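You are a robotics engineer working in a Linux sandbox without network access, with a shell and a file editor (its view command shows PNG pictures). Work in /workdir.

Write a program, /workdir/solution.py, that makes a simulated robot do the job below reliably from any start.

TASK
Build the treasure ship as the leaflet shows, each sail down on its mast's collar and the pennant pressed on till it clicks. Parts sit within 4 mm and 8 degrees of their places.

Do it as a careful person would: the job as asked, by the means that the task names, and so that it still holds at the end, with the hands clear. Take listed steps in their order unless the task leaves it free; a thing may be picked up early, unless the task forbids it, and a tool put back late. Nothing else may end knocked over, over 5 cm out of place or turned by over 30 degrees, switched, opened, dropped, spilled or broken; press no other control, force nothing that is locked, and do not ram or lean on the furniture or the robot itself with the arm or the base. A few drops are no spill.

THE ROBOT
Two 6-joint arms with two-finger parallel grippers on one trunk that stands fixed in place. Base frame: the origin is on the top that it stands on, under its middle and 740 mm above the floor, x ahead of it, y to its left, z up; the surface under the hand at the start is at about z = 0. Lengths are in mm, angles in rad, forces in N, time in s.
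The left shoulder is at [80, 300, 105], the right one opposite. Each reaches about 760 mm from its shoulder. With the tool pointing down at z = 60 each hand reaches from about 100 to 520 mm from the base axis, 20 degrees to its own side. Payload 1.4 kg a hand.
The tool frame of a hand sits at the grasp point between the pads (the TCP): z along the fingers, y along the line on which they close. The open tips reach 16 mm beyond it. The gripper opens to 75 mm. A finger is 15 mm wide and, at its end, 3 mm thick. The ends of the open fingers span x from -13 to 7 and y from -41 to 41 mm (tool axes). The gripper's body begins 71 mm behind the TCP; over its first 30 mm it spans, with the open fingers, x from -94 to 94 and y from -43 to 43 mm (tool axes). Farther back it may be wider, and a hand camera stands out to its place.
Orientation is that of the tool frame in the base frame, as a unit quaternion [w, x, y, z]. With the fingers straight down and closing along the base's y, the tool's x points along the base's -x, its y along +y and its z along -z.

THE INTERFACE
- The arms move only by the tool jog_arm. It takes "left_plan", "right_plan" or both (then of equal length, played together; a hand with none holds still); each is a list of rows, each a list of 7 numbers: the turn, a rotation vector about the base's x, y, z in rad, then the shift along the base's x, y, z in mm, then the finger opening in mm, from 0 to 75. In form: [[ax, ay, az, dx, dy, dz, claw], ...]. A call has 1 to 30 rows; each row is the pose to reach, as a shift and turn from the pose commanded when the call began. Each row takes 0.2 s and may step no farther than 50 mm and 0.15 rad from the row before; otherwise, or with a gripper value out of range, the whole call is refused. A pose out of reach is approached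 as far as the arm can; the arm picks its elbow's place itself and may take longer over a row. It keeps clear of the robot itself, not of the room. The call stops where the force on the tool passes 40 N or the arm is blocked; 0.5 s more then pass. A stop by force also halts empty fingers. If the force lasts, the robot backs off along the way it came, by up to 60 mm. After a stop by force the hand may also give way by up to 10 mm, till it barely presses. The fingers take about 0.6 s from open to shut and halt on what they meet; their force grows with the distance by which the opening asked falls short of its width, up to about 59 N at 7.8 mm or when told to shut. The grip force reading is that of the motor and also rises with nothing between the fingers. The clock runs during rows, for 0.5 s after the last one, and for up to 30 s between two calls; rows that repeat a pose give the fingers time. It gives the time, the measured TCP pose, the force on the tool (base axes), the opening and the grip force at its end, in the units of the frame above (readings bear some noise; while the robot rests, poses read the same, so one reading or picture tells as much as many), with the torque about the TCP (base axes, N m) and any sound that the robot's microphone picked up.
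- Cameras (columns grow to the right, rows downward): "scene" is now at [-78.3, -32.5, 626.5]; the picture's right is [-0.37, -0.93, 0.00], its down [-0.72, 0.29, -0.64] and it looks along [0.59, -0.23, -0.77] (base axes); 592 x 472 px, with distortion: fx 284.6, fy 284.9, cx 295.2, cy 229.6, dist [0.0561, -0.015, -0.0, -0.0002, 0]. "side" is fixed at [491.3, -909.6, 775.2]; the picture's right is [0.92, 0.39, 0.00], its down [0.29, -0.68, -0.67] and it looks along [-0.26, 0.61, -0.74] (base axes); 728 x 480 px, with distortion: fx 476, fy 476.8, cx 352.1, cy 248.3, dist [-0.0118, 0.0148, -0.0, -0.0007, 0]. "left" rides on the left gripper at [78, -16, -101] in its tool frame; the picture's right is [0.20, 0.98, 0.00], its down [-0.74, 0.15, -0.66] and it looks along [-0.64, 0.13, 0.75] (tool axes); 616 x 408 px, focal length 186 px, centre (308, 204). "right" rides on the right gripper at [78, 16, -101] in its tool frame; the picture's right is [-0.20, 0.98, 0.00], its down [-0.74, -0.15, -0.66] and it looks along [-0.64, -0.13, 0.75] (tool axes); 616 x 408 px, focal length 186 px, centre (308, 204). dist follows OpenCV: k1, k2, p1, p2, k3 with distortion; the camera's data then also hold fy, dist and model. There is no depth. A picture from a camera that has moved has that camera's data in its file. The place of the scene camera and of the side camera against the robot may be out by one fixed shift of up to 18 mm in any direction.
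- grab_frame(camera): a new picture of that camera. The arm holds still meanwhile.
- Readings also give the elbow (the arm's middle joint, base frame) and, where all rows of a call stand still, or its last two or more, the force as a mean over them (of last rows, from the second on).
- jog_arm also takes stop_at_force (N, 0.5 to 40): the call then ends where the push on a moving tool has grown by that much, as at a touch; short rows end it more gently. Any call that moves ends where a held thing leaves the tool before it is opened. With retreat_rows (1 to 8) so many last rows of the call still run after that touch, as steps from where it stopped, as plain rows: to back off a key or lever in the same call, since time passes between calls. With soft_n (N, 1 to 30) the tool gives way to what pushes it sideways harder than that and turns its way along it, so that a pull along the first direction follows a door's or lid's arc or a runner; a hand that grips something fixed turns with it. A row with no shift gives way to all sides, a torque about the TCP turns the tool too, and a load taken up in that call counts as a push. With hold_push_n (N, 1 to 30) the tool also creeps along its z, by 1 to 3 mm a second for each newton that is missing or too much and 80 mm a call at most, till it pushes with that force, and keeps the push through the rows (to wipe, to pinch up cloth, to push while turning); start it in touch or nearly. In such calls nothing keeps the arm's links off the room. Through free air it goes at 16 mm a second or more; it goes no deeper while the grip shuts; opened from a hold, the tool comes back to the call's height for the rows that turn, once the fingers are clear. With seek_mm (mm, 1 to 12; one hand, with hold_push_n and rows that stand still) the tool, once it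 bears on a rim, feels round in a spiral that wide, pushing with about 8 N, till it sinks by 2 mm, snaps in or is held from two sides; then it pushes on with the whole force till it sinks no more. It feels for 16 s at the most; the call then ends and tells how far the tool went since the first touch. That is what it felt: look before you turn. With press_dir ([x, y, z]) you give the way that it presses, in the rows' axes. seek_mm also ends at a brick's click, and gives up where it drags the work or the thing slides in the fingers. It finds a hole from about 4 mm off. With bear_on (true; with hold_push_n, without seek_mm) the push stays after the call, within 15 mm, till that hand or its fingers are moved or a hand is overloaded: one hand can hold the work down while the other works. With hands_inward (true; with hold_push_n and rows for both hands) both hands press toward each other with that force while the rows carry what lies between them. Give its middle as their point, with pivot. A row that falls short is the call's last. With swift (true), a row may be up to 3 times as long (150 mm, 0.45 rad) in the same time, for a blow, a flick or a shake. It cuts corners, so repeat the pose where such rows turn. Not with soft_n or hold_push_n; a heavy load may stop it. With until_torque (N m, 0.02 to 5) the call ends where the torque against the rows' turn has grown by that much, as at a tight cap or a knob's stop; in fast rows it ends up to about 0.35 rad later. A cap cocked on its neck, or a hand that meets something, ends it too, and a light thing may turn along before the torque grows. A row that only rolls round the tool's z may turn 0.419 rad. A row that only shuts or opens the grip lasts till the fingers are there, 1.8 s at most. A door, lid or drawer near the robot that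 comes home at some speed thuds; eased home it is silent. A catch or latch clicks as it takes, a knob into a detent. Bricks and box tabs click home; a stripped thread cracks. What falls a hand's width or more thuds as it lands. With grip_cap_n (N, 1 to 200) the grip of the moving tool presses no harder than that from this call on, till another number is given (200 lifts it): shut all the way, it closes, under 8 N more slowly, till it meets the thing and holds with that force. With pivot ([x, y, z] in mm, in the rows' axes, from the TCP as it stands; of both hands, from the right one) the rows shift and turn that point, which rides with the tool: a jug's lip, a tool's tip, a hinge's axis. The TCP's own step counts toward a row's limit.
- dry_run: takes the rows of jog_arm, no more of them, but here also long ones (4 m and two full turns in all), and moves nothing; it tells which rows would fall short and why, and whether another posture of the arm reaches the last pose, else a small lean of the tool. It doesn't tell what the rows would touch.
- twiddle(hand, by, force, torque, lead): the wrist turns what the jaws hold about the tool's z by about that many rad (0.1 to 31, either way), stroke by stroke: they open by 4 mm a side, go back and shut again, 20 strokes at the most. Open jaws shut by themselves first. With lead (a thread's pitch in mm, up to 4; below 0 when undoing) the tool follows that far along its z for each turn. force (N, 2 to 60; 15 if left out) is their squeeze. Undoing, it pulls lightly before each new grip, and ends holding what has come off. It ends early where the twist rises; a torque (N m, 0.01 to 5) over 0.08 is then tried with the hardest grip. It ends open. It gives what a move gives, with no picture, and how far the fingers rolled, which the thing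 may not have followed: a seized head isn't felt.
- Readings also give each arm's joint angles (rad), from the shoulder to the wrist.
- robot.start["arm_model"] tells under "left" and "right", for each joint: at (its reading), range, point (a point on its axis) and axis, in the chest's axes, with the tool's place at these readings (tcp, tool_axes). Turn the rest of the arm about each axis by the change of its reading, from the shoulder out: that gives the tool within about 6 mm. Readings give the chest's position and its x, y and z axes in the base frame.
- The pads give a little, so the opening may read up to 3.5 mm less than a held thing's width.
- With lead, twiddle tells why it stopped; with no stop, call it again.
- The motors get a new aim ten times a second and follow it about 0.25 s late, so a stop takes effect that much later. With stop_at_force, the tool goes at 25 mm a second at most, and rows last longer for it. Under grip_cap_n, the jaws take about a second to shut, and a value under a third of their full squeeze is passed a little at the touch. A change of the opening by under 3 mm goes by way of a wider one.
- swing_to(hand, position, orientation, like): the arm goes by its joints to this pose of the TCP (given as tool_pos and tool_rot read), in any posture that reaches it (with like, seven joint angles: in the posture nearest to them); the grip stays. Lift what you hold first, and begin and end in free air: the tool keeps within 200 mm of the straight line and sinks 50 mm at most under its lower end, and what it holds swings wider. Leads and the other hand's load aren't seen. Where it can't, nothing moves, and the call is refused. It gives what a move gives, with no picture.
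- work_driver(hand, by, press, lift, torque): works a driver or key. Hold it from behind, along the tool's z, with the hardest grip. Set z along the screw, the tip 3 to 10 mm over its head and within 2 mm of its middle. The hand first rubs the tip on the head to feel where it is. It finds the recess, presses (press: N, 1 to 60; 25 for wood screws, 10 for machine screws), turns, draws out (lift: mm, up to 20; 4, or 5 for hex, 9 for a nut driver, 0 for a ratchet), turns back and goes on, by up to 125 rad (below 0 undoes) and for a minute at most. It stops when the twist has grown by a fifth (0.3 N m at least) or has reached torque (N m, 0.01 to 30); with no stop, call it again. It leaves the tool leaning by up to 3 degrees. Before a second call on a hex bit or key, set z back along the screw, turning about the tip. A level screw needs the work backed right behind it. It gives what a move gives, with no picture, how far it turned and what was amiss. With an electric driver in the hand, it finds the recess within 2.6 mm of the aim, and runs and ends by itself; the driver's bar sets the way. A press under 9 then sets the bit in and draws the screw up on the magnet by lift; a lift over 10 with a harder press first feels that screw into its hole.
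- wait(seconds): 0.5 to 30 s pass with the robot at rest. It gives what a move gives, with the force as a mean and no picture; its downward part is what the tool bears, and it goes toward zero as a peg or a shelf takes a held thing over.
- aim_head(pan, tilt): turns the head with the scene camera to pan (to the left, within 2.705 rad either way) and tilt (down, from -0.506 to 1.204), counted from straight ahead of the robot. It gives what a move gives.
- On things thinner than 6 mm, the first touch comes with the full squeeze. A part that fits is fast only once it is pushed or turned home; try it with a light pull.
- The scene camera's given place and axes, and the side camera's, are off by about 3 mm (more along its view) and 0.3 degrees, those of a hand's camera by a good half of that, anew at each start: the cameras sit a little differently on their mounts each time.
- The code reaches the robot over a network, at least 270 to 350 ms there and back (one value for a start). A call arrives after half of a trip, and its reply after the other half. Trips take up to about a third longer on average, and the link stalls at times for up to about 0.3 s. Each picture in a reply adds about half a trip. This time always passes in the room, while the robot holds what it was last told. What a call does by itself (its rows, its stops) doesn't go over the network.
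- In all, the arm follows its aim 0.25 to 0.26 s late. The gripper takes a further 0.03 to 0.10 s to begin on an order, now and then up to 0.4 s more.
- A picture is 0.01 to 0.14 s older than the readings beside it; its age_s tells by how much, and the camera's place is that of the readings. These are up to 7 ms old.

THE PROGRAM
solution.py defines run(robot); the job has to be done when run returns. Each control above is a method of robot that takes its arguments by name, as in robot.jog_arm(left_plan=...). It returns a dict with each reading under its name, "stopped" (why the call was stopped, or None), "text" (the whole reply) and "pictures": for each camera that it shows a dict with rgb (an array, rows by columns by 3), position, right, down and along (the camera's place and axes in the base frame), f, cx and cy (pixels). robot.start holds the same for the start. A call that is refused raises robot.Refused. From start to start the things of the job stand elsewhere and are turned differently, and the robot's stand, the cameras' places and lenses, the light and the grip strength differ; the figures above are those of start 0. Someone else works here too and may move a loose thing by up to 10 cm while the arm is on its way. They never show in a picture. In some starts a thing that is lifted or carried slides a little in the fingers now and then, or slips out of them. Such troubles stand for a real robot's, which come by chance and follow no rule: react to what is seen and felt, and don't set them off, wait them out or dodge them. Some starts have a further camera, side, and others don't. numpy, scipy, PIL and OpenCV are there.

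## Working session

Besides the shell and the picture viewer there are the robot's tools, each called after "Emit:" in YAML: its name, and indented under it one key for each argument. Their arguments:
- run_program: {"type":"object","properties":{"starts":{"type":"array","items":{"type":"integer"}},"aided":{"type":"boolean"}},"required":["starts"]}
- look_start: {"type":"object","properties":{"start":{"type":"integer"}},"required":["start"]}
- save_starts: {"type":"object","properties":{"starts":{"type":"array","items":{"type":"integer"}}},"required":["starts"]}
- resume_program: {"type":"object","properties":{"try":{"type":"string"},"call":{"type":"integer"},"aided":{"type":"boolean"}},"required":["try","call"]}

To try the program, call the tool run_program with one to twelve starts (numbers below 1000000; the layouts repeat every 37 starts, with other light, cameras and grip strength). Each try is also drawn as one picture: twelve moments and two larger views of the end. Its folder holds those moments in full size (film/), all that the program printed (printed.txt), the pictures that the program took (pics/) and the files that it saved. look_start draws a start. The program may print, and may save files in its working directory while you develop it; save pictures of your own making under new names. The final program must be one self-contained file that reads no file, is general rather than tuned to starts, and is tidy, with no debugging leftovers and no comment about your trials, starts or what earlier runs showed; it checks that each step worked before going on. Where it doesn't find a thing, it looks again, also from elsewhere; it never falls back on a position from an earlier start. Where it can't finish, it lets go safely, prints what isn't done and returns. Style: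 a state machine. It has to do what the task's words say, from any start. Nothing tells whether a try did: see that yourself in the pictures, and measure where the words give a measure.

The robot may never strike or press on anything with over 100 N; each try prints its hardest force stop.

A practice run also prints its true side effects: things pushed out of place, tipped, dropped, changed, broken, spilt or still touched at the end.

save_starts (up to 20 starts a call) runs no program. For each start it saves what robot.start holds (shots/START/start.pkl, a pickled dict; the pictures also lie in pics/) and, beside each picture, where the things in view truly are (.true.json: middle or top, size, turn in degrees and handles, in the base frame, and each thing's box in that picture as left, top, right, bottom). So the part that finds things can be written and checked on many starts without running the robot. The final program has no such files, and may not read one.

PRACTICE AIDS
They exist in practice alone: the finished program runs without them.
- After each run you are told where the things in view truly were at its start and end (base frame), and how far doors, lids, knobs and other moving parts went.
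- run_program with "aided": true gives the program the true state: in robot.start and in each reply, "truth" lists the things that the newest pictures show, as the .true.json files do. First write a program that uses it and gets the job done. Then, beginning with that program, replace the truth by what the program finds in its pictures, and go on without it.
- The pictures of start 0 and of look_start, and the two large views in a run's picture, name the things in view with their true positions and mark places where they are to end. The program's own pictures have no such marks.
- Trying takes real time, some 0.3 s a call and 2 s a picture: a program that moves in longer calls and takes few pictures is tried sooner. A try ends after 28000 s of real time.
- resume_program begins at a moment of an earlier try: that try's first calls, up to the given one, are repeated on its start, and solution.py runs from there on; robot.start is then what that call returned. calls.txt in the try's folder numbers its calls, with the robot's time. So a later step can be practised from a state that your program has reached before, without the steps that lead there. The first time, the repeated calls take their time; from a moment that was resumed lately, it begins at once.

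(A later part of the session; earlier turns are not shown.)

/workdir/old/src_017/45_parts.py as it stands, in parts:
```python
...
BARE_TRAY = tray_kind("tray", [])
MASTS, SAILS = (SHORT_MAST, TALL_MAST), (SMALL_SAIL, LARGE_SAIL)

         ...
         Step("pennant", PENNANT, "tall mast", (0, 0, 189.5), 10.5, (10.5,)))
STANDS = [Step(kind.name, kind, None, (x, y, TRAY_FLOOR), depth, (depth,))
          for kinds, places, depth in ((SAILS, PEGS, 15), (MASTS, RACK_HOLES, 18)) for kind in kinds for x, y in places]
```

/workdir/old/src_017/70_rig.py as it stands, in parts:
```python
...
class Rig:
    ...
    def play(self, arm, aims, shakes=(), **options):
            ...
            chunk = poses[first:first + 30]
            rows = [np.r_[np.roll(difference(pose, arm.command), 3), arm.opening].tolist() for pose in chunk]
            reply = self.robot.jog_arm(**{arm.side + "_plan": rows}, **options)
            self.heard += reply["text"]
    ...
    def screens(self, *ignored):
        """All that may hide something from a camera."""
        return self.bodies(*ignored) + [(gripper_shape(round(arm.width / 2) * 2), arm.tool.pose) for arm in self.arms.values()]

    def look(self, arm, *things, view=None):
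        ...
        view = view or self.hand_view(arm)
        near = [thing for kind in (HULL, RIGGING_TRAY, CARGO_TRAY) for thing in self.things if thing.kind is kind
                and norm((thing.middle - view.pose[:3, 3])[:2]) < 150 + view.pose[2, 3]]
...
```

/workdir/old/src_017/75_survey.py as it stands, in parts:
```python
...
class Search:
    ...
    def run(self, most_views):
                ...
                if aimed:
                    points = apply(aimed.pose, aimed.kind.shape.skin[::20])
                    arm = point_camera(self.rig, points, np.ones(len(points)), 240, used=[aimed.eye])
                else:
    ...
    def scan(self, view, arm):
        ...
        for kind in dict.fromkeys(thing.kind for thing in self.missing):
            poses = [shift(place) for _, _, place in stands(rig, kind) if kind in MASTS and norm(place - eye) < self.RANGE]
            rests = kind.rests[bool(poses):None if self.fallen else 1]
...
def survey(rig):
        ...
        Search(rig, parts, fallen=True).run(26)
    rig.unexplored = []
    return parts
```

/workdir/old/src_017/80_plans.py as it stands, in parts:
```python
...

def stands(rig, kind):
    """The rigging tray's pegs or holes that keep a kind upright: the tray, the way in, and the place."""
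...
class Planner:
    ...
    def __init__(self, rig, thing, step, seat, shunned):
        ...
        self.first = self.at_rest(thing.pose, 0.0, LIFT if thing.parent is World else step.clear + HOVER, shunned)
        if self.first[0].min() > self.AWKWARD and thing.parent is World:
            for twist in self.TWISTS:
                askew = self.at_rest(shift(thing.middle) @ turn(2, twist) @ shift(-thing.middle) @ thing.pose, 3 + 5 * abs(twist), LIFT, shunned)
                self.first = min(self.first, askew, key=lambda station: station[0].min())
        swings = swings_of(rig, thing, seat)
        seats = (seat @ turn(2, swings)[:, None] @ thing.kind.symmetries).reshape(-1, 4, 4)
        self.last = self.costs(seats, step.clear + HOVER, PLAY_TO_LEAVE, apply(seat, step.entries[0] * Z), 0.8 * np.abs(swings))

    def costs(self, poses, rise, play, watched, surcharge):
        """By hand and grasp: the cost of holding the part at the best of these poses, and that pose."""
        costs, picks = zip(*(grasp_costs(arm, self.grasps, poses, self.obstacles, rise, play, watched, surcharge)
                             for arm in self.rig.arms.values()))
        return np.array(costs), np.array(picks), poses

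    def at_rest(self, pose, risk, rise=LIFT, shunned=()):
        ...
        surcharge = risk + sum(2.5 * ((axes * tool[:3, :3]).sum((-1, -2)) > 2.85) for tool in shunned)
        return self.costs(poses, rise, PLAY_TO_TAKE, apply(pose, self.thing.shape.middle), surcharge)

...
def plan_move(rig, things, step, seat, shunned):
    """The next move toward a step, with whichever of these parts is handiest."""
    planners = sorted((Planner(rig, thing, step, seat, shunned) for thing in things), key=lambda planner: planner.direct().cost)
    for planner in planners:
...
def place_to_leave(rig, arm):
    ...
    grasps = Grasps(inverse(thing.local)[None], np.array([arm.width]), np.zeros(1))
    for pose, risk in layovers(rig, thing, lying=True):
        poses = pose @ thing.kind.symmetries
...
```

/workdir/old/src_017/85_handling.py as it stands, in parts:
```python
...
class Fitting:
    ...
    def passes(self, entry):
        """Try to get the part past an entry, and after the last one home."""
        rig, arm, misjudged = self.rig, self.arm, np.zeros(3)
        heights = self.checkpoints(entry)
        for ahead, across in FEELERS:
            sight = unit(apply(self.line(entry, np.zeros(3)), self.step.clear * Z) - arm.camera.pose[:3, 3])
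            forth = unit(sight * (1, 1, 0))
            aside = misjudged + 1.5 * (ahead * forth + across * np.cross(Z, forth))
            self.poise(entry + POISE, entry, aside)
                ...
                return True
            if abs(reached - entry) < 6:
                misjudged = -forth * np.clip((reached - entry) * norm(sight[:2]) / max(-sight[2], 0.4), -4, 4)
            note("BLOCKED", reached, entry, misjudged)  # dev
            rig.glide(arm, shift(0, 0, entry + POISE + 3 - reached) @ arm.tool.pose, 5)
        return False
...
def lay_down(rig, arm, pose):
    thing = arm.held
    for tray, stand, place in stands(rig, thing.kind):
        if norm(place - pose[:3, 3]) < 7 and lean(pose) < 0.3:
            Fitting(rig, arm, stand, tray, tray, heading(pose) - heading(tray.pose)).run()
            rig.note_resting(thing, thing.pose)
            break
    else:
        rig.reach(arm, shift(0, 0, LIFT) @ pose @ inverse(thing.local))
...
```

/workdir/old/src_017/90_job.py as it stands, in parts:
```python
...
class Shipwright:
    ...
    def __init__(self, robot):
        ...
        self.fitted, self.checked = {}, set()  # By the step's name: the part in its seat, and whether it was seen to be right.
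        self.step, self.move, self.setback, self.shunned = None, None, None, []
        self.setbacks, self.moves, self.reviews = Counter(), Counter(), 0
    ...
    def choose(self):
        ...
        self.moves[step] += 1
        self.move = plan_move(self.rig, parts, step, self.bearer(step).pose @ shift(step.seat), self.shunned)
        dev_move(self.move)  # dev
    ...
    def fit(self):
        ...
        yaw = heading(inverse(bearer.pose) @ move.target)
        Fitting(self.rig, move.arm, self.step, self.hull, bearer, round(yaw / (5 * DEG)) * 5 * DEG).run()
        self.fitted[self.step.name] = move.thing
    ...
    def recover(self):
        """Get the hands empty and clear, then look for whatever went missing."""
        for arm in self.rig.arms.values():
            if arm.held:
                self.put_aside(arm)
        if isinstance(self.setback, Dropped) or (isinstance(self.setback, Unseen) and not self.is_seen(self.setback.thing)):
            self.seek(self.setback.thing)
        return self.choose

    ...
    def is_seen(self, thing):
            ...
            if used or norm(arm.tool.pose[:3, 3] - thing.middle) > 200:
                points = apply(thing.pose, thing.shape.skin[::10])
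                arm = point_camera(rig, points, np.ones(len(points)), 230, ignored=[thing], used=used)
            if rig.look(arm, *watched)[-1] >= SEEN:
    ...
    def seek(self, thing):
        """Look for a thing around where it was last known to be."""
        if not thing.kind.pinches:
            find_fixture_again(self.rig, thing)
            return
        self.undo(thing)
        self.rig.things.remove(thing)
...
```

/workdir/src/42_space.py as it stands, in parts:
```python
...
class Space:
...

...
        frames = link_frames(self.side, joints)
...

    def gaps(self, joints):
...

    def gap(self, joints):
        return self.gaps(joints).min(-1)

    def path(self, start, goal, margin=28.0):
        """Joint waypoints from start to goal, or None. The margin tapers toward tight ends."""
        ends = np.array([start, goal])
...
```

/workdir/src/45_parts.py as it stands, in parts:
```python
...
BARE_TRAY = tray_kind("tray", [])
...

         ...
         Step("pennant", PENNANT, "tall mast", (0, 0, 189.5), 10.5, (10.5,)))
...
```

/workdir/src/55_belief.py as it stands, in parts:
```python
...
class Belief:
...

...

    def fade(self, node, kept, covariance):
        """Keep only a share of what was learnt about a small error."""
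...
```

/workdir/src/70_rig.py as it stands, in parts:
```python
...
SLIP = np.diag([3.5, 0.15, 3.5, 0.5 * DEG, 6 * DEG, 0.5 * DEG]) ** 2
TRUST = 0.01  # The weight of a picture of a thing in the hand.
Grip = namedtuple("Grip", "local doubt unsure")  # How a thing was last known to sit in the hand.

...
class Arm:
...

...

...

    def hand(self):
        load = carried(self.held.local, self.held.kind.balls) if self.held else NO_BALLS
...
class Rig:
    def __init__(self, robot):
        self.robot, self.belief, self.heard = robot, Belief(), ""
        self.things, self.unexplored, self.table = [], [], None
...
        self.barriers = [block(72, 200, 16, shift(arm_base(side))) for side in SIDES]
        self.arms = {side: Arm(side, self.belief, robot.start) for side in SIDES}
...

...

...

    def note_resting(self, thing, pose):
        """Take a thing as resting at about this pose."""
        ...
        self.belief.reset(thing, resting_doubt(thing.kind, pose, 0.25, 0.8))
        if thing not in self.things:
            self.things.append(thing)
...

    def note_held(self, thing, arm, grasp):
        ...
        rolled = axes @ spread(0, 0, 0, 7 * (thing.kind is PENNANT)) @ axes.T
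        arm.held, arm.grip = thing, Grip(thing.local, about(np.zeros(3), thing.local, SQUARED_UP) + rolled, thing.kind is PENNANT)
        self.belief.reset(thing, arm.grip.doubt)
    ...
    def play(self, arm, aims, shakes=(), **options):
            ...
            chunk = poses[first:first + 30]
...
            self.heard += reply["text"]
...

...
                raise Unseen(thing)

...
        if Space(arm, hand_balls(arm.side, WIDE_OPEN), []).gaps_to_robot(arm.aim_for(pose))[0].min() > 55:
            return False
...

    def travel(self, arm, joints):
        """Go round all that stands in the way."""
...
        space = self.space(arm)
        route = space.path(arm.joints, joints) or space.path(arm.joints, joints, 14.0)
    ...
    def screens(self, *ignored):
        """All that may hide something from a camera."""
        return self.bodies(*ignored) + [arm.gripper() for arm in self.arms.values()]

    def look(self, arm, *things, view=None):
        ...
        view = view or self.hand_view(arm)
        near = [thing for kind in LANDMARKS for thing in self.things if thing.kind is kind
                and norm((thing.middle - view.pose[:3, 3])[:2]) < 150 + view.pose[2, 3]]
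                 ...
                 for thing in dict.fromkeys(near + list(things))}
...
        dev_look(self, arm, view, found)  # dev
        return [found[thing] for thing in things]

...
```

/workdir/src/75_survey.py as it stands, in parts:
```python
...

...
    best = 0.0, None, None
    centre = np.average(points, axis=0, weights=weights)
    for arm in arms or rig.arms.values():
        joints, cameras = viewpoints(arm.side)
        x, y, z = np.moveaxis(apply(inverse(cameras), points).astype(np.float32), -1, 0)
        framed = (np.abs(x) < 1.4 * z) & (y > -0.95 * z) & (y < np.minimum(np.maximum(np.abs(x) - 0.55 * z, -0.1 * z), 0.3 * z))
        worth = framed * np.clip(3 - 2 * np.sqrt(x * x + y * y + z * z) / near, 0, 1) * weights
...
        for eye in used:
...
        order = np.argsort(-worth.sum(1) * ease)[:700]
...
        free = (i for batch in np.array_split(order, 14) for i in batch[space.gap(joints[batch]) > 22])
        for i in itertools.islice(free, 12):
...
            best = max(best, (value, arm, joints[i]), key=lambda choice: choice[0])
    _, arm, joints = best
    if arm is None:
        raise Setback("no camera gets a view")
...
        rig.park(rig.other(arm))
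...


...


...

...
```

```bash
cd /workdir; cat > tmp/e.py <<'EOF'
import sys; sys.path.insert(0,'/workdir/dev')
from ed import sub
sub('70','TRUST = 0.008','TRUST = 0.01')
sub('70','+ rolled, False)','+ rolled, thing.kind is PENNANT)')
sub('70','"local doubt slipped")','"local doubt unsure")')
# stands
sub('45','''STANDS = [Step(kind.name, kind, None, (x, y, TRAY_FLOOR), depth, (depth,))
          for kinds, places, depth in ((SAILS, PEGS, 15), (MASTS, RACK_HOLES, 18)) for kind in kinds for x, y in places]''',
'''STANDS = [Step(kind.name, kind, tray.name, (x, y, TRAY_FLOOR), depth, (depth,))
          for kinds, tray, places, depth in ((SAILS, RIGGING_TRAY, PEGS, 15), (MASTS, RIGGING_TRAY, RACK_HOLES, 18),
                                             ([RUDDER], CARGO_TRAY, [(-44.7, 70)], 15.5)) for kind in kinds for x, y in places]''')
s=open('/workdir/src/80_plans.py').read()
a=s.index("def stands("); b=s.index("class Planner")
s=s[:a]+'''def layovers(rig, thing, lying):
    """Poses in which a part can be left for a while, each with a cost for the risk that it falls over there."""
    kind, obstacles = thing.kind, rig.obstacles(thing)
    rests = kind.rests[1:] if lying else kind.rests[:kind not in (RUDDER, LARGE_SAIL) + MASTS]
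    berths = [(spot, rest, 1.0 * (kind in SAILS)) for spot in free_spots(rig, thing) for rest in rests]
    berths += [(place[:3, 3], np.eye(4), 0.0) for _, _, place in rig.stands(kind) if not lying and kind is not RUDDER]
    balls = kind.balls[norm(kind.balls[:, :3] * (1, 1, 0.5)) > 14]
    return [(pose, risk) for spot, rest, risk in berths
            for pose in shift(spot) @ turn(2, np.arange(0, 360 / (kind.folds if lean(rest) < 0.1 else 1), 30) * DEG) @ rest
            if shape_gaps(carried(shift(0, 0, 9) @ pose, balls), obstacles).min() > 1]


'''+s[b:]
a=s.index("    def move_to("); b=s.index("def plan_move")
s=s[:a]+'''    def move_to(self, station, onward):
        costs = self.first.costs + station.costs
        index = hand, grasp = np.unravel_index(costs.argmin(), costs.shape)
        source, target = (end.poses[end.picks[index]] for end in (self.first, station))
        return Move(costs[index] + onward, list(self.rig.arms.values())[hand], self.thing,
                    self.grasps.poses[grasp], self.grasps.widths[grasp], source, target, station is self.last), station, index

    def cheapest(self):
        """The first move of the cheapest chain over the stations known so far, with its end and its hand and grasp."""
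        costs = np.array([station.costs.ravel() for station in [self.last] + self.stations])
        between = np.array([(costs + row).min(1) for row in costs]) + self.PER_MOVE
        onward = np.r_[0, between[0, 1:]]
        for _ in range(3):
            onward = np.minimum(onward, (between + onward).min(1))
        return min(map(self.move_to, [self.last] + self.stations, onward), key=lambda choice: choice[0].cost)

    def best(self):
        """The move to make. Layovers are worked out only where they may pay; what the robot balks at is struck out."""
        detours = [(False, self.GOOD_ENOUGH), (True, 4 * self.GOOD_ENOUGH)]
        while True:
            move, station, index = self.cheapest()
            if detours and move.cost > detours[0][1] and np.isfinite(self.first.costs.min()):
                self.stations += [self.at_rest(*layover) for layover in layovers(self.rig, self.thing, detours.pop(0)[0])]
            elif np.isinf(move.cost):
                return move
            elif self.rig.balks(move.arm, move.source @ move.grasp):
                self.first.costs[index] = np.inf
            elif self.rig.balks(move.arm, move.target @ move.grasp):
                station.costs[index] = np.inf
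            else:
                return move


'''+s[b:]
open('/workdir/src/80_plans.py','w').write(s)
sub('80','key=lambda planner: planner.direct().cost)','key=lambda planner: planner.cheapest()[0].cost)')
sub('80','if self.first[0].min() > self.AWKWARD','if self.first.costs.min() > self.AWKWARD')
sub('80','key=lambda station: station[0].min())','key=lambda station: station.costs.min())')
sub('80','''0.8 * np.abs(swings))
''','''0.8 * np.abs(swings))
        self.stations = []
''')
sub('80','''    def costs(self, poses, rise, play, watched, surcharge):
        """By hand and grasp: the cost of holding the part at the best of these poses, and that pose."""
''','''    def station(self, poses, rise, play, watched, surcharge):
''')
sub('80','self.last = self.costs(','self.last = self.station(')
sub('80','return self.costs(poses','return self.station(poses')
sub('80','return np.array(costs), np.array(picks), poses','return Station(poses, np.array(costs), np.array(picks))')
sub('80','''source target last")
''','''source target last")
# The poses that a part may have at one place, and by hand and grasp the cost of holding it there and the best of the poses.
Station = namedtuple("Station", "poses costs picks")
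''')
sub('80','for pose, risk in layovers(rig, thing, lying=True):','for pose, risk in layovers(rig, thing, lying=False) + layovers(rig, thing, lying=True):')
# rig
sub('70','''        self.things, self.unexplored, self.table = [], [], None
''','''        self.things, self.unexplored, self.table = [], [], None
        self.landmarks = {}  # From the end of the survey on: how well the hull and each tray were last seen.
''')
sub('70','''    def note_resting(self, thing, pose):''','''    def stands(self, kind):
        """The trays' pegs, holes or slots that keep a kind upright: the tray, the way in, and the pose there."""
        return [(tray, stand, tray.pose @ shift(stand.seat)) for tray in self.things for stand in STANDS
                if stand.kind is kind and stand.bearer == tray.kind.name]

    def stand_at(self, kind, pose):
        return next((found for found in self.stands(kind) if norm((found[2] - pose)[:3, 3]) < 8 and lean(pose) < 0.3), None)

    def note_resting(self, thing, pose):''')
sub('70','''        if thing not in self.things:
            self.things.append(thing)
''','''        if thing not in self.things:
            self.things.append(thing)
        if thing.kind is RUDDER and self.stand_at(RUDDER, pose):
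            tray, stand, _ = self.stand_at(RUDDER, pose)
            self.note_seated(thing, tray, shift(stand.seat))
''')
sub('70','''        """Go round all that stands in the way."""
''','''        """Go round all that stands in the way."""
        self.check_landmarks()
''')
sub('70','''    def travel(self, arm, joints):''','''    def check_landmarks(self):
        for thing, quality in self.landmarks.items():
            if quality < GONE:
                raise Unseen(thing)

    def balks(self, arm, pose):
        """Whether the robot would keep a hand from coming to this pose, as too near to itself."""
        if Space(arm, hand_balls(arm.side, WIDE_OPEN), []).gaps_to_robot(arm.aim_for(pose)).min() > 55:
            return False
        self.park(self.other(arm))
        approach = [arm.aim_for(pose @ shift(0, 0, -back)) for back in (STAND_OFF, STAND_OFF / 2)]
        approach += [arm.aim_for(shift(aside) @ pose) for aside in np.vstack([level(circle(8, corners=4), -3), LIFT * Z])]
        corners = [arm.aim] + [RAISED + aim * np.eye(6)[0] for aim in (arm.aim, approach[0])] + [approach[0]]
        aims = np.vstack([np.linspace(a, b, 8)[1:] for a, b in zip(corners, corners[1:])] + approach)
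        text = self.robot.dry_run(**{arm.side + "_plan": arm.rows(forward(arm.side, aims))})["text"]
        return "body" in text

    def travel(self, arm, joints):''')
sub('70','''            rows = [np.r_[np.roll(difference(pose, arm.command), 3), arm.opening].tolist() for pose in chunk]
            reply = self.robot.jog_arm(**{arm.side + "_plan": rows}, **options)''','''            reply = self.robot.jog_arm(**{arm.side + "_plan": arm.rows(chunk)}, **options)''')
sub('70','''    def hand(self):''','''    def rows(self, poses):
        return [np.r_[np.roll(difference(pose, self.command), 3), self.opening].tolist() for pose in poses]

    def gripper(self):
        return gripper_shape(round(self.width / 2) * 2), self.tool.pose

    def hand(self):''')
sub('70','[(gripper_shape(round(arm.width / 2) * 2), arm.tool.pose) for arm in self.arms.values()]','[arm.gripper() for arm in self.arms.values()]')
sub('70','''        dev_look(self, arm, view, found)  # dev
''','''        self.landmarks.update({thing: found[thing] for thing in near if thing in self.landmarks and not math.isnan(found[thing])})
        dev_look(self, arm, view, found)  # dev
''')
sub('70','for kind in (HULL, RIGGING_TRAY, CARGO_TRAY) for thing in self.things','for kind in LANDMARKS for thing in self.things')
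sub('45','MASTS, SAILS = (SHORT_MAST, TALL_MAST), (SMALL_SAIL, LARGE_SAIL)','MASTS, SAILS, LANDMARKS = (SHORT_MAST, TALL_MAST), (SMALL_SAIL, LARGE_SAIL), (HULL, RIGGING_TRAY, CARGO_TRAY)')
sub('42','''    def gaps(self, joints):
        """The gap of each ball of the hand, then of the links."""
        frames = link_frames(self.side, joints)
        hand, links = carried(frames[-1], self.hand), link_balls(frames)
        upper_arm = np.concatenate([carried(frames[0], SHOULDER_BALL), links[..., :len(LINK_BALLS[1]), :]], -2)
        to_robot = np.minimum(ball_gaps(hand, self.others) - 5, ball_gaps(hand, upper_arm))
        return np.concatenate([np.minimum(shape_gaps(hand, self.obstacles), to_robot),
                               np.minimum(shape_gaps(links, self.obstacles), ball_gaps(links, self.beyond_foot)) - 5], -1)
''','''    def gaps_to_robot(self, joints):
        """The gap of each ball of the hand, then of the links, to the rest of the robot; and these balls."""
        frames = link_frames(self.side, joints)
        hand, links = carried(frames[-1], self.hand), link_balls(frames) + (0, 0, 0, 5)
        upper_arm = np.concatenate([carried(frames[0], SHOULDER_BALL), carried(frames[1], LINK_BALLS[1])], -2)
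        of_hand = np.minimum(ball_gaps(hand, self.others) - 5, ball_gaps(hand, upper_arm))
        return np.concatenate([of_hand, ball_gaps(links, self.beyond_foot)], -1), np.concatenate([hand, links], -2)

    def gaps(self, joints):
        gaps, balls = self.gaps_to_robot(joints)
        return np.minimum(gaps, shape_gaps(balls, self.obstacles))
''')
sub('70','.gaps_to_robot(arm.aim_for(pose)).min()','.gaps_to_robot(arm.aim_for(pose))[0].min()')
# survey
s=open('/workdir/src/75_survey.py').read()
a=s.index("def point_camera("); b=s.index("def sighting_of")
s=s[:a]+'''def point_camera(rig, points, weights, near, arms=(), ignored=(), used=(), faces=np.eye(3)):
    """Bring a camera to where it best sees some points and the broad side of faces, from so near, and not from where it has been."""
    best = 0.0, None, None
    centre = np.average(points, axis=0, weights=weights)
    for arm in arms or rig.arms.values():
        joints, cameras = viewpoints(arm.side)
        x, y, z = np.moveaxis(apply(inverse(cameras), points).astype(np.float32), -1, 0)
        framed = (np.abs(x) < 1.4 * z) & (y > -0.95 * z) & (y < np.minimum(np.maximum(np.abs(x) - 0.55 * z, -0.1 * z), 0.3 * z))
        worth = framed * np.clip(3 - 2 * np.sqrt(x * x + y * y + z * z) / near, 0, 1) * weights
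        sights, other = unit(cameras[:, :3, 3] - centre), rig.other(arm)
        ease = norm(sights @ faces) / (1 + norm((joints - arm.joints) * JOINT_WEIGHTS) / 2500)
        for eye in used:
            ease *= np.clip(norm(np.cross(sights, unit(eye - centre))) / (0.9 if other.held else 0.5), 0.1, 1)
        order = np.argsort(-worth.sum(1) * ease)[:700]
        space, screens = rig.space(arm), rig.bodies(*ignored) + ([other.gripper()] if other.held else [])
        free = (i for batch in np.array_split(order, 14) for i in batch[space.gap(joints[batch]) > 22])
        for i in itertools.islice(free, 12):
            value = worth[i] @ unscreened(points, cameras[i, :3, 3], screens) * ease[i]
            best = max(best, (value, arm, joints[i]), key=lambda choice: choice[0])
    _, arm, joints = best
    if arm is None:
        raise Setback("no camera gets a view")
    if not rig.other(arm).held:
        rig.park(rig.other(arm))
    rig.travel(arm, joints)
    return arm


def point_camera_at(rig, shape, pose, near=235, **options):
    points = apply(pose, shape.skin[::10])
    return point_camera(rig, points, np.ones(len(points)), near, faces=pose[:3, :3] / np.sqrt(shape.high - shape.low), **options)


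'''+s[b:]
a=s.index("def find_fixture_again("); b=s.index("def floor_heights")
s=s[:a]+'''def find_fixture_again(rig, thing):
    """Look for the hull or a tray that has been moved; what lay on it is taken to have gone along."""
    old, riders = thing.pose, [other for other in rig.things if other.kind.pinches
                               and (np.abs(apply(inverse(thing.pose), other.middle)) < thing.shape.high)[:2].all()]
    top = max(apply(other.pose, other.shape.corners)[:, 2].max() for other in riders + [thing])
    rig.landmarks[thing], rig.unexplored = SEEN, [block(*2 * thing.shape.high[:2] + 160, top, old)]
    for arm in sorted(rig.arms.values(), key=lambda arm: norm(arm.tool.pose[:3, 3] - thing.middle)):
        with contextlib.suppress(Setback):
            rig.park(arm)
    rig.unexplored, view = [], scene_view(rig, 0, 0.9)
    places = table_places(rig.table, 9)
    poses = EdgeMaps(view.halved(), []).spot(thing.kind, [np.eye(4)], places[norm(places - old[:3, 3]) < 250], 6, 4)
    poses = [old] + [shift(pose[:3, 3]) @ turn(2, heading(old)) for pose in poses] + [pose for pose in poses if abs(heading(inverse(old) @ pose)) < 0.7]
    sighting, score = max((sighting_of(view, thing.kind, pose, spread(10, 10, 0.4, 4), []) for pose in poses), key=lambda found: found[1])
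    if score < 0.35:
        raise Setback(f"the {thing.kind.name} isn't found")
    rig.note_resting(thing, shift(*sighting.pose[:2, 3], 0) @ turn(2, heading(sighting.pose)))
    rig.belief.loosen(thing, spread(8, 0, 0, 0))
    riders = [other for other in riders if other.parent is World]
    for other in riders:
        other.local, other.parent = inverse(old) @ other.local, thing
    calibrate_arm(rig, min(rig.arms.values(), key=lambda arm: (bool(arm.held), norm(arm_base(arm.side) - thing.middle))), thing)
    for other in riders:
        rig.note_resting(other, other.pose)


def calibrate_arm(rig, arm, landmark):
    """Look at a landmark till it is clear how far the arm is off its readings."""
    used = []
    for _ in range(4):
        with contextlib.suppress(Setback):
            point_camera_at(rig, landmark.shape, landmark.pose, 290, arms=[arm], ignored=[landmark], used=used)
            if rig.look(arm, landmark)[0] > 0.6:
                return
        used.append(arm.camera.pose[:3, 3])


'''+s[b:]
open('/workdir/src/75_survey.py','w').write(s)
sub('75','''                    points = apply(aimed.pose, aimed.kind.shape.skin[::20])
                    arm = point_camera(self.rig, points, np.ones(len(points)), 240, used=[aimed.eye])''','''                    arm = point_camera_at(self.rig, aimed.kind.shape, aimed.pose, used=[aimed.eye])''')
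sub('75','poses = [shift(place) for _, _, place in stands(rig, kind) if kind in MASTS and norm(place - eye) < self.RANGE]','poses = [pose for _, _, pose in rig.stands(kind) if kind not in SAILS and norm(pose[:3, 3] - eye) < self.RANGE]')
sub('75','''    rig.unexplored = []
    return parts''','''    rig.unexplored, rig.landmarks = [], {thing: SEEN for thing in rig.things if thing.kind in LANDMARKS}
    return parts''')
sub('90','''                points = apply(thing.pose, thing.shape.skin[::10])
                arm = point_camera(rig, points, np.ones(len(points)), 230, ignored=[thing], used=used)''','''                arm = point_camera_at(rig, thing.shape, thing.pose, ignored=[thing], used=used)''')
# handling
sub('85','''    for tray, stand, place in stands(rig, thing.kind):
        if norm(place - pose[:3, 3]) < 7 and lean(pose) < 0.3:
            Fitting(rig, arm, stand, tray, tray, heading(pose) - heading(tray.pose)).run()
            rig.note_resting(thing, thing.pose)
            break
    else:''','''    if rig.stand_at(thing.kind, pose):
        tray, stand, _ = rig.stand_at(thing.kind, pose)
        Fitting(rig, arm, stand, tray, tray, heading(pose) - heading(tray.pose)).run()
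        rig.note_resting(thing, thing.pose)
    else:''')
sub('85','''    def has_clicked(self):''','''    def look_across(self):
        """Let the other hand's camera see how the part sits in the fingers."""
        rig, arm, thing, other = self.rig, self.arm, self.thing, self.rig.other(self.arm)
        with contextlib.suppress(Setback):
            point_camera_at(rig, thing.shape, thing.pose, arms=[other], ignored=[thing], used=[arm.camera.pose[:3, 3]])
            grip, arm.grip = arm.grip, arm.grip._replace(doubt=arm.grip.doubt + 0.5 * thing.play)
            rig.look(arm, self.hull, self.bearer, thing)
            if rig.look(other, self.hull, self.bearer, thing)[2] >= SEEN:
                grip = Grip(thing.local, rig.belief.own_doubt(thing), False)
            note("ACROSS", dd(grip.local, arm.grip.local))  # dev
            arm.grip = grip
        arm.grip = arm.grip._replace(unsure=False)
        rig.park(other)

    def has_clicked(self):''')
sub('85','''            error = difference(self.thing.pose, self.line(entry, aside))''','''            if self.arm.grip.unsure:
                self.look_across()
            error = difference(self.thing.pose, self.line(entry, aside))''')
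sub('85','''        rig, arm, misjudged = self.rig, self.arm, np.zeros(3)
        heights = self.checkpoints(entry)
        for ahead, across in FEELERS:''','''        rig, arm, heights = self.rig, self.arm, self.checkpoints(entry)
        for attempt, (ahead, across) in enumerate(FEELERS):''')
sub('85','aside = misjudged + 1.5 *','aside = 1.5 *')
sub('85','''            if abs(reached - entry) < 6:
                misjudged = -forth * np.clip((reached - entry) * norm(sight[:2]) / max(-sight[2], 0.4), -4, 4)
            note("BLOCKED", reached, entry, misjudged)  # dev
''','''            note("BLOCKED", reached, entry)  # dev
            arm.grip = arm.grip._replace(unsure=attempt % 6 == 0)
''')
sub('55','''    def fade(self''','''    def own_doubt(self, node):
        return self.covariance[self.slots[node], self.slots[node]].copy()

    def fade(self''')
sub('90','''        """Get the hands empty and clear, then look for whatever went missing."""
        for arm in self.rig.arms.values():
            if arm.held:
                self.put_aside(arm)
        if isinstance(self.setback, Dropped) or (isinstance(self.setback, Unseen) and not self.is_seen(self.setback.thing)):
            self.seek(self.setback.thing)
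        return self.choose''','''        """Get the hands clear and empty, and look for whatever went missing."""
        rig, lost = self.rig, getattr(self.setback, "thing", None)
        holder = next((arm for arm in rig.arms.values() if arm.held), None)
        if holder:
            self.draw_out(holder)
        for thing, quality in list(rig.landmarks.items()):
            if thing is lost or quality < GONE:
                find_fixture_again(rig, thing)
        if holder and lost in rig.landmarks and self.move.last and self.setbacks[self.step] < 3:
            return self.fit
        if holder:
            self.put_aside(holder)
        if lost and lost not in rig.landmarks and (isinstance(self.setback, Dropped) or not self.is_seen(lost)):
            self.seek(lost)
        return self.choose''')
sub('90','''        if not thing.kind.pinches:
            find_fixture_again(self.rig, thing)
            return
''','')
sub('90','''    def put_aside(self, arm):
        """Lay down what an arm holds: at a free spot, or else where it came from."""
        rig, thing = self.rig, arm.held
        if self.move.last and norm(thing.pose[:2, 3] - self.move.target[:2, 3]) < 25:
            rise = self.move.target[2, 3] + self.step.clear + HOVER - thing.pose[2, 3]
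            rig.glide(arm, shift(0, 0, max(rise, 0)) @ arm.tool.pose, 6)
        pose = place_to_leave(rig, arm)
        lay_down(rig, arm,''','''    def draw_out(self, arm):
        """Lift what an arm holds clear of the place where it was to go."""
        target, pose = self.move.target, arm.held.pose
        rise = target[2, 3] + (self.step.clear + HOVER if self.move.last else LIFT) - pose[2, 3]
        if rise > 0 and norm((pose - target)[:2, 3]) < 25:
            self.rig.glide(arm, shift(0, 0, rise) @ arm.tool.pose, 6)

    def put_aside(self, arm):
        """Lay down what an arm holds: at a free spot, or else where it came from."""
        pose = place_to_leave(self.rig, arm)
        lay_down(self.rig, arm,''')
sub('90','''                if arm.held:
                    self.put_aside(arm)
                self.rig.park(arm)''','''                if arm.held:
                    self.draw_out(arm)
                    self.put_aside(arm)
                self.rig.park(arm)''')
sub('90','''        move, bearer = self.move, self.bearer(self.step)
        yaw = heading(inverse(bearer.pose) @ move.target)''','''        move, bearer = self.move, self.bearer(self.step)
        yaw = heading(inverse(self.seat) @ move.target)''')
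sub('90','''        self.move = plan_move(self.rig, parts, step, self.bearer(step).pose @ shift(step.seat), self.shunned)''','''        self.seat = self.bearer(step).pose @ shift(step.seat)
        self.move = plan_move(self.rig, parts, step, self.seat, self.shunned)''')
sub('90','self.hull, bearer, round(yaw / (5 * DEG)) * 5 * DEG).run()','self.hull, bearer, yaw).run()')
sub('90','self.step, self.move, self.setback, self.shunned = None, None, None, []','self.step, self.seat, self.move, self.setback, self.shunned = None, None, None, None, []')
EOF
python tmp/e.py && cat tmp/feas2.py tmp/dbg.py; grep -h SETBACK runs/017_*/log.txt | cut -d' ' -f3- | sort | uniq -c | sort -rn
```

```text
import sys,time; sys.path.insert(0,'/workdir/dev')
from lay import *
os.chdir('/workdir/tmp')
LEAF=pickle.load(open('leaf.pkl','rb')) if os.path.exists('leaf.pkl') else {}
def setup(i):
    class R: start=pickle.load(open(f'/workdir/shots/{i}/start.pkl','rb'))
    rig=Rig(R)
    if i not in LEAF:
        v=View(R.start['pictures']['scene']);v.blot_balls(np.vstack([a.balls() for a in rig.arms.values()]))
        f=max((fit_shape(v,LEAFLET.shape,shift(605,y,0)@turn(2,-math.pi/2),spread(15,6,.3,1)) for y in range(-240,241,30)),key=lambda f:f.quality)
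        LEAF[i]=shift(*f.pose[:2,3],0)@turn(2,heading(f.pose));pickle.dump(LEAF,open('leaf.pkl','wb'))
    for k,p in layout(i): rig.note_resting(Thing(k),LEAF[i] if k is LEAFLET else shift(0,0,max(0,-p[2,3])+4*(i==36 and k is PENNANT)+3*(i in(8,31) and k is ROOF))@p)
    x,y=LEAF[i][:2,3];rig.table=(_,right),(far,left)=np.array([(-20,y-610),(x+120,y+610)])
    rig.barriers+=[block(2000,2000,2000,shift(x,y,0)) for x,y in((far+1000,0),(0,left+1020),(0,right-1020))]
    return rig
if __name__=='__main__':
  for i in map(int,sys.argv[1:]):
    rig=setup(i);done={None:[t for t in rig.things if t.kind is HULL][0]};out=[];t0=time.time()
    for s in STEPS:
        if s.bearer not in done: continue
        b=done[s.bearer];parts=[t for t in rig.things if t.kind is s.kind and t not in done.values()];o=''
        if not parts: continue
        th=parts[0]
        try:
            for n in range(5):
                m=plan_move(rig,parts,s,b.pose@shift(s.seat),[]);o+=m.arm.side[0]+('%.0f'%m.cost if n==0 else '');th=m.thing
                if m.last: break
                rig.note_resting(th,m.target);o+='_'*int(lean(m.target)>.3)
            if s.kind in SAILS:
                rig.note_seated(th,b,inverse(b.pose)@m.target);o+='(%.0f'%(heading(th.local)/DEG)
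                for n in range(4):
                    if abs(heading(th.local))<.02: break
                    st=plan_stroke(rig,th);th.local=th.local@turn(2,st.angle);o+=st.arm.side[0]
                o+=')'
        except (Setback,AttributeError): o+='FAIL:'+s.name
        rig.note_seated(th,b,shift(s.seat));done[s.name]=th;out.append(o)
    print(i,*out,'%.0fs'%(time.time()-t0),flush=True)
import sys; sys.path.insert(0,'/workdir/tmp')
from feas2 import *
def upto(i,name):
    rig=setup(i);done={None:[t for t in rig.things if t.kind is HULL][0]}
    for s in STEPS:
        b=done[s.bearer];parts=[t for t in rig.things if t.kind is s.kind and t not in done.values()]
        if s.name==name: return rig,s,b,parts
        rig.note_seated(parts[0],b,shift(s.seat));done[s.name]=parts[0]
if __name__=='__main__':
  for i,name in((4,'large sail'),(16,'large sail'),(4,'pennant')):
    rig,s,b,parts=upto(i,name)
    p=Planner(rig,parts[0],s,b.pose@shift(s.seat),[])
    print(i,name,parts[0].pose[:3,3],heading(parts[0].pose)/DEG,b.pose[:3,3],heading(b.pose)/DEG,np.isfinite(p.first[0]).sum(1),np.isfinite(p.last[0]).sum(1),p.first[0].shape,p.direct().cost)
    g=p.grasps
    for h in(0,1):
      for nm,c in(('first',p.first),('last',p.last)):
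        for k in np.argsort(c[0][h])[:6]:
            if np.isfinite(c[0][h][k]): print('  ',h,nm,k,round(c[0][h][k],1),g.poses[k][:3,3],g.poses[k][:3,2],g.poses[k][:3,0],g.widths[k])
      9 the left arm stopped: out of reach
      8 the left hand can't get there
      8 no way to bring the starboard barrel to its place
      8 no way to bring the rudder to its place
      8 no way to bring the fore sail to its place
      5 the right arm stopped: out of reach
      5 the pennant isn't seen where it should be
      5 no way to bring the pennant to its place
      4 the rudder isn't found
      4 the rudder doesn't go in
      3 the rudder isn't seen where it should be
      3 the hull isn't seen where it should be
      3 the barrel isn't seen where it should be
      2 the short mast isn't seen where it should be
      2 the cabin isn't found
      1 the tall mast has moved
      1 the short mast has moved
      1 the rudder slipped out of the fingers
      1 the roof doesn't go in
      1 the large sail isn't seen where it should be
      1 the cabin isn't seen where it should be
```

```bash
cd /workdir; cat > tmp/e.py <<'EOF'
import sys; sys.path.insert(0,'/workdir/dev')
from ed import sub
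sub('90','''        target, pose = self.move.target, arm.held.pose
        rise = target[2, 3] + (self.step.clear + HOVER if self.move.last else LIFT) - pose[2, 3]
        if rise > 0 and norm((pose - target)[:2, 3]) < 25:
            self.rig.glide(arm, shift(0, 0, rise) @ arm.tool.pose, 6)''','''        step, above = self.step, self.move.target[:3, 3] + LIFT * Z
        if self.move.last:
            above = apply(self.bearer(step).pose, step.seat) + (step.clear + HOVER) * Z
        way = above - arm.held.pose[:3, 3]
        if way[2] > 0 and norm(way[:2]) < 25:
            self.rig.glide(arm, shift(way * Z) @ arm.tool.pose, 6)''')
sub('/workdir/tmp/feas2.py','    rig=Rig(R)\n','    rig=Rig(R);rig.balks=lambda arm,pose:Space(arm,hand_balls(arm.side,WIDE_OPEN),[]).gaps_to_robot(arm.aim_for(pose))[0].min()<2\n')
EOF
python tmp/e.py
grep -n "SETBACK" runs/017_start{4,9,8,2,36}/log.txt | sed 's/runs.017_start//; s/log.txt:[0-9]*://; s/SETBACK//' | awk '{k=$0; sub(/^[^ ]* /,"",k); if(k!=p) print; p=k}'
```

```text
4/202/667  no way to bring the starboard barrel to its place
4/644/1666  the left arm stopped: out of reach
9/402/944  no way to bring the fore sail to its place
9/456/1082  the pennant isn't seen where it should be
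8/306/763  the roof doesn't go in
8/379/961  the rudder isn't found
8/711/1726  the pennant isn't seen where it should be
8/747/1843  no way to bring the pennant to its place
2/118/439  the barrel isn't seen where it should be
2/371/982  the rudder doesn't go in
2/404/1043  the rudder slipped out of the fingers
2/445/1210  the rudder isn't found
2/665/1754  the left hand can't get there
36/179/445  the right arm stopped: out of reach
36/322/725  the rudder doesn't go in
36/421/919  the rudder isn't seen where it should be
36/430/937  no way to bring the rudder to its place
36/780/1704  the right arm stopped: out of reach
36/830/1818  the cabin isn't seen where it should be
36/879/2031  the cabin isn't found
```

```bash
cd /workdir; cat > tmp/st.py <<'EOF'
import sys; sys.path.insert(0,'/workdir/dev')
from lib import *
import glob
os.chdir('/workdir/tmp')
def state(run,n):
    d='/workdir/runs/'+run.replace('_','_start')+'/states/'
    m=max(k for k in (int(f[:-4]) for f in os.listdir(d)) if k<=n)
    job,st=dev_load(d+'%d.pkl'%m);rig=job.rig
    rig.__dict__.setdefault('landmarks',{})
    rig.balks=lambda arm,pose:Space(arm,hand_balls(arm.side,WIDE_OPEN),[]).gaps_to_robot(arm.aim_for(pose))[0].min()<2
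    return job,rig
def why(run,n,name):
    job,rig=state(run,n);s=[s for s in STEPS if s.name==name][0]
    print(run,name,{k:(a.linkage.errors[:6]/DEG).round(1) for k,a in rig.arms.items()})
    for th in [t for t in rig.things if t.kind is s.kind and t not in job.fitted.values()]:
        p=Planner(rig,th,s,job.bearer(s).pose@shift(s.seat),[]);m=p.best()
        print(' at',th.pose[:3,3],'yaw %.0f lean %.0f'%(heading(th.pose)/DEG,lean(th.pose)/DEG),'low %.1f'%apply(th.pose,th.shape.corners)[:,2].min(),'first',np.isfinite(p.first.costs).sum(1),'last',np.isfinite(p.last.costs).sum(1),'stations',len(p.stations),'cost',m.cost)
    return p
if __name__=='__main__':
    for a in sys.argv[1:]:
        r,n,name=a.split(':');why(r,int(n),name)
EOF
python tmp/st.py "017_4:202:starboard barrel" "017_9:402:fore sail" 017_8:747:pennant 017_36:430:rudder 017_4:639:pennant
```

```text
017_4 starboard barrel {'left': array([-0.1,  0.7, -0.2,  1.5, -0.1,  2.6]), 'right': array([-0.8,  0.3,  0.1,  2. , -2.6,  4.3])}
 at [138.  205.9  29.5] yaw -72 lean 180 low 0.0 first [54 40] last [72 74] stations 100 cost inf
017_9 fore sail {'left': array([-0.1,  0.4,  0.3, -4.9, -1.2, -7.1]), 'right': array([-0.2, -0.2, -0.2, -3. , -0. ,  0.3])}
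 at [436.4 -29.1  10.2] yaw -131 lean 90 low -0.3 first [0 0] last [136 192] stations 0 cost inf
017_8 pennant {'left': array([-0.5,  0.2,  0. ,  3. , -1.3, -3.5]), 'right': array([-0.2,  0.6,  0.5,  4.3, -0.5, -3.3])}
 at [ 501.6 -400.4    7.5] yaw -1 lean 89 low -0.4 first [0 0] last [22 66] stations 0 cost inf
017_36 rudder {'left': array([ 0.3,  0.5,  0.4, -3.1,  1. , -1.4]), 'right': array([ 0.8,  0.1,  0.3,  5.4,  1.4, -1.3])}
 at [347.6 331.4  10.9] yaw 45 lean 90 low 7.7 first [2 0] last [125  29] stations 288 cost inf
017_4 pennant {'left': array([-0.1,  0.7, -0.4,  1.7, -0.1,  2.6]), 'right': array([-0.8,  0.5,  0.1,  1.9, -2.6,  4.3])}
 at [ 126.7 -250.9   -0. ] yaw 111 lean 0 low -0.1 first [2 0] last [28 86] stations 48 cost 22.757260085728785
```

```bash
cd /workdir; W=200 ./lg 017_8 700 747 | grep -v sag | sed 's/hull[^|]*|//' | head -50; cd dev; ls ../runs/017_start8/looks | sort -n | awk '$1+0>=703 && $1+0<=735' | tr '\n' ' '
```

```text
702/1704 look r | rig 0.80 | pennant 0.77 e3.3,0.2,0.0 y-0 t1/0 z0
704/1708 look r | rig 0.78 | pennant 0.82 e3.3,-0.1,0.0 y-0 t1/0 z0
706/1711 look r | rig 0.77 | pennant 0.81 e3.2,-0.2,-0.0 y-0 t1/0 z0
708/1715 look r | rig 0.79 | pennant 0.75 e3.2,-0.2,-0.0 y-0 t1/0 z0
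709/1722 grasp [ 0.5 -0.2 1.4] 19.7 16
711/1726 SETBACK the pennant isn't seen where it should be
711/1726 STATE recover pennant
712/1726 look r | rig 0.78 | pennant 0.82 e2.1,-0.2,-0.0 y-0 t1/0 z0
712/1726 STATE choose pennant
712/1726 ===== move pennant right cost 15.0 w 16 at [ 7.7 -7.7 23.9] [-0.4 0.4 -0.9] pitch [29, 30] from [ 486. -417. -0.] LAST [381. -95. 205.] -95
712/1726 STATE fetch pennant
714/1733 look r | rig 0.76 | pennant 0.77 e1.9,-0.4,-0.2 y-0 t1/0 z0
716/1737 look r | rig 0.77 | pennant 0.81 e1.8,-0.4,-0.2 y-0 t1/0 z0
718/1740 look r | rig 0.78 | pennant 0.83 e1.7,-0.4,-0.2 y-0 t1/0 z0
720/1744 look r | rig 0.79 | pennant 0.78 e1.8,-0.3,-0.2 y-0 t1/0 z0
721/1748 grasp [0.1 0.5 1. ] 0.2 16
723/1752 SETBACK the pennant isn't seen where it should be
723/1752 STATE recover pennant
724/1752 look r | rig 0.60* | pennant 0.52 e-3.1,-18.3,-0.3 y-78 t1/90 z-2
724/1752 STATE choose pennant
724/1752 ===== move pennant right cost 15.7 w 16 at [-1.4 0.4 25. ] [ 0. 0. -1.] pitch [1, 0] from [ 486. -417. -0.] to [233. 9. 0.] 0
724/1752 STATE fetch pennant
726/1762 look r | rig 0.70 | pennant 0.41** e-2.9,-18.4,-0.3 y-78 t1/90 z-2
726/1762 SETBACK the pennant isn't seen where it should be
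726/1762 STATE recover pennant
727/1762 look r | rig 0.71 | pennant 0.37* e-2.9,-18.4,-0.3 y-78 t1/90 z-2
729/1769 look r | rig 0.91 | pennant 0.21 e-2.7,-18.4,-0.2 y-78 t1/90 z-2
731/1772 look r | rig 0.83 | pennant 0.40* e-2.7,-18.5,-0.3 y-78 t1/90 z-2
733/1775 look r | rig 0.77 | hull 0.76 e2.3,-0.0,-0.0 y0 t0/0 z0
735/1788 look r | rig 0.92 
737/1799 look r | rig 0.74 
739/1808 look r | rig 0.72 
741/1818 look r | rig 0.92 
743/1826 look r | rig 0.91 
745/1833 look r | rig 0.91 
747/1843 look r | rig 0.94 
747/1843 found pennant 1.18 e2.8,-1.2,-7.8 y-3 t89/90 z-2
747/1843 STATE choose pennant
747/1843 SETBACK no way to bring the pennant to its place
747/1843 STATE recover pennant
747/1843 STATE choose pennant
747/1843 SETBACK no way to bring the pennant to its place
747/1843 STATE recover pennant
747/1843 STATE choose pennant
747/1843 SETBACK no way to bring the pennant to its place
747/1843 STATE recover pennant
747/1843 STATE choose pennant
747/1843 SETBACK no way to bring the pennant to its place
747/1843 STATE recover pennant
747/1843 STATE choose pennant
704.pkl 706.pkl 708.pkl 712.pkl 714.pkl 716.pkl 718.pkl 720.pkl 724.pkl 726.pkl 727.pkl 729.pkl 731.pkl 733.pkl 735.pkl 
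```

```bash
cd /workdir; W=200 ./lg 017_8 695 700 "move"; cd dev; FULL=1 COLS=2 python lk.py 017_8 702 708 724 731; cp ../tmp/a.png ../tmp/b.png; ls ../runs/017_start9/looks | sort -n | awk '$1+0>=380 && $1+0<=402' | tr '\n' ' '; grep -n "found small" ../runs/017_start9/log.txt
```

```text
699/1689 ===== move pennant right cost 15.3 w 16 at [ 1.4 -0.4 25. ] [ 0. 0. -1.] pitch [0, 0] from [ 487. -417. 0.] to [220. -4. 0.] -90
386.pkl 389.pkl 391.pkl 393.pkl 395.pkl 397.pkl 399.pkl 402.pkl 25:37/112 found small sail 1.67 e-1.5,-0.8,0.0 y0 t0/0 z8
46:80/285 found small sail 1.49 e-1.0,-1.5,0.2 y0 t90/90 z0
```

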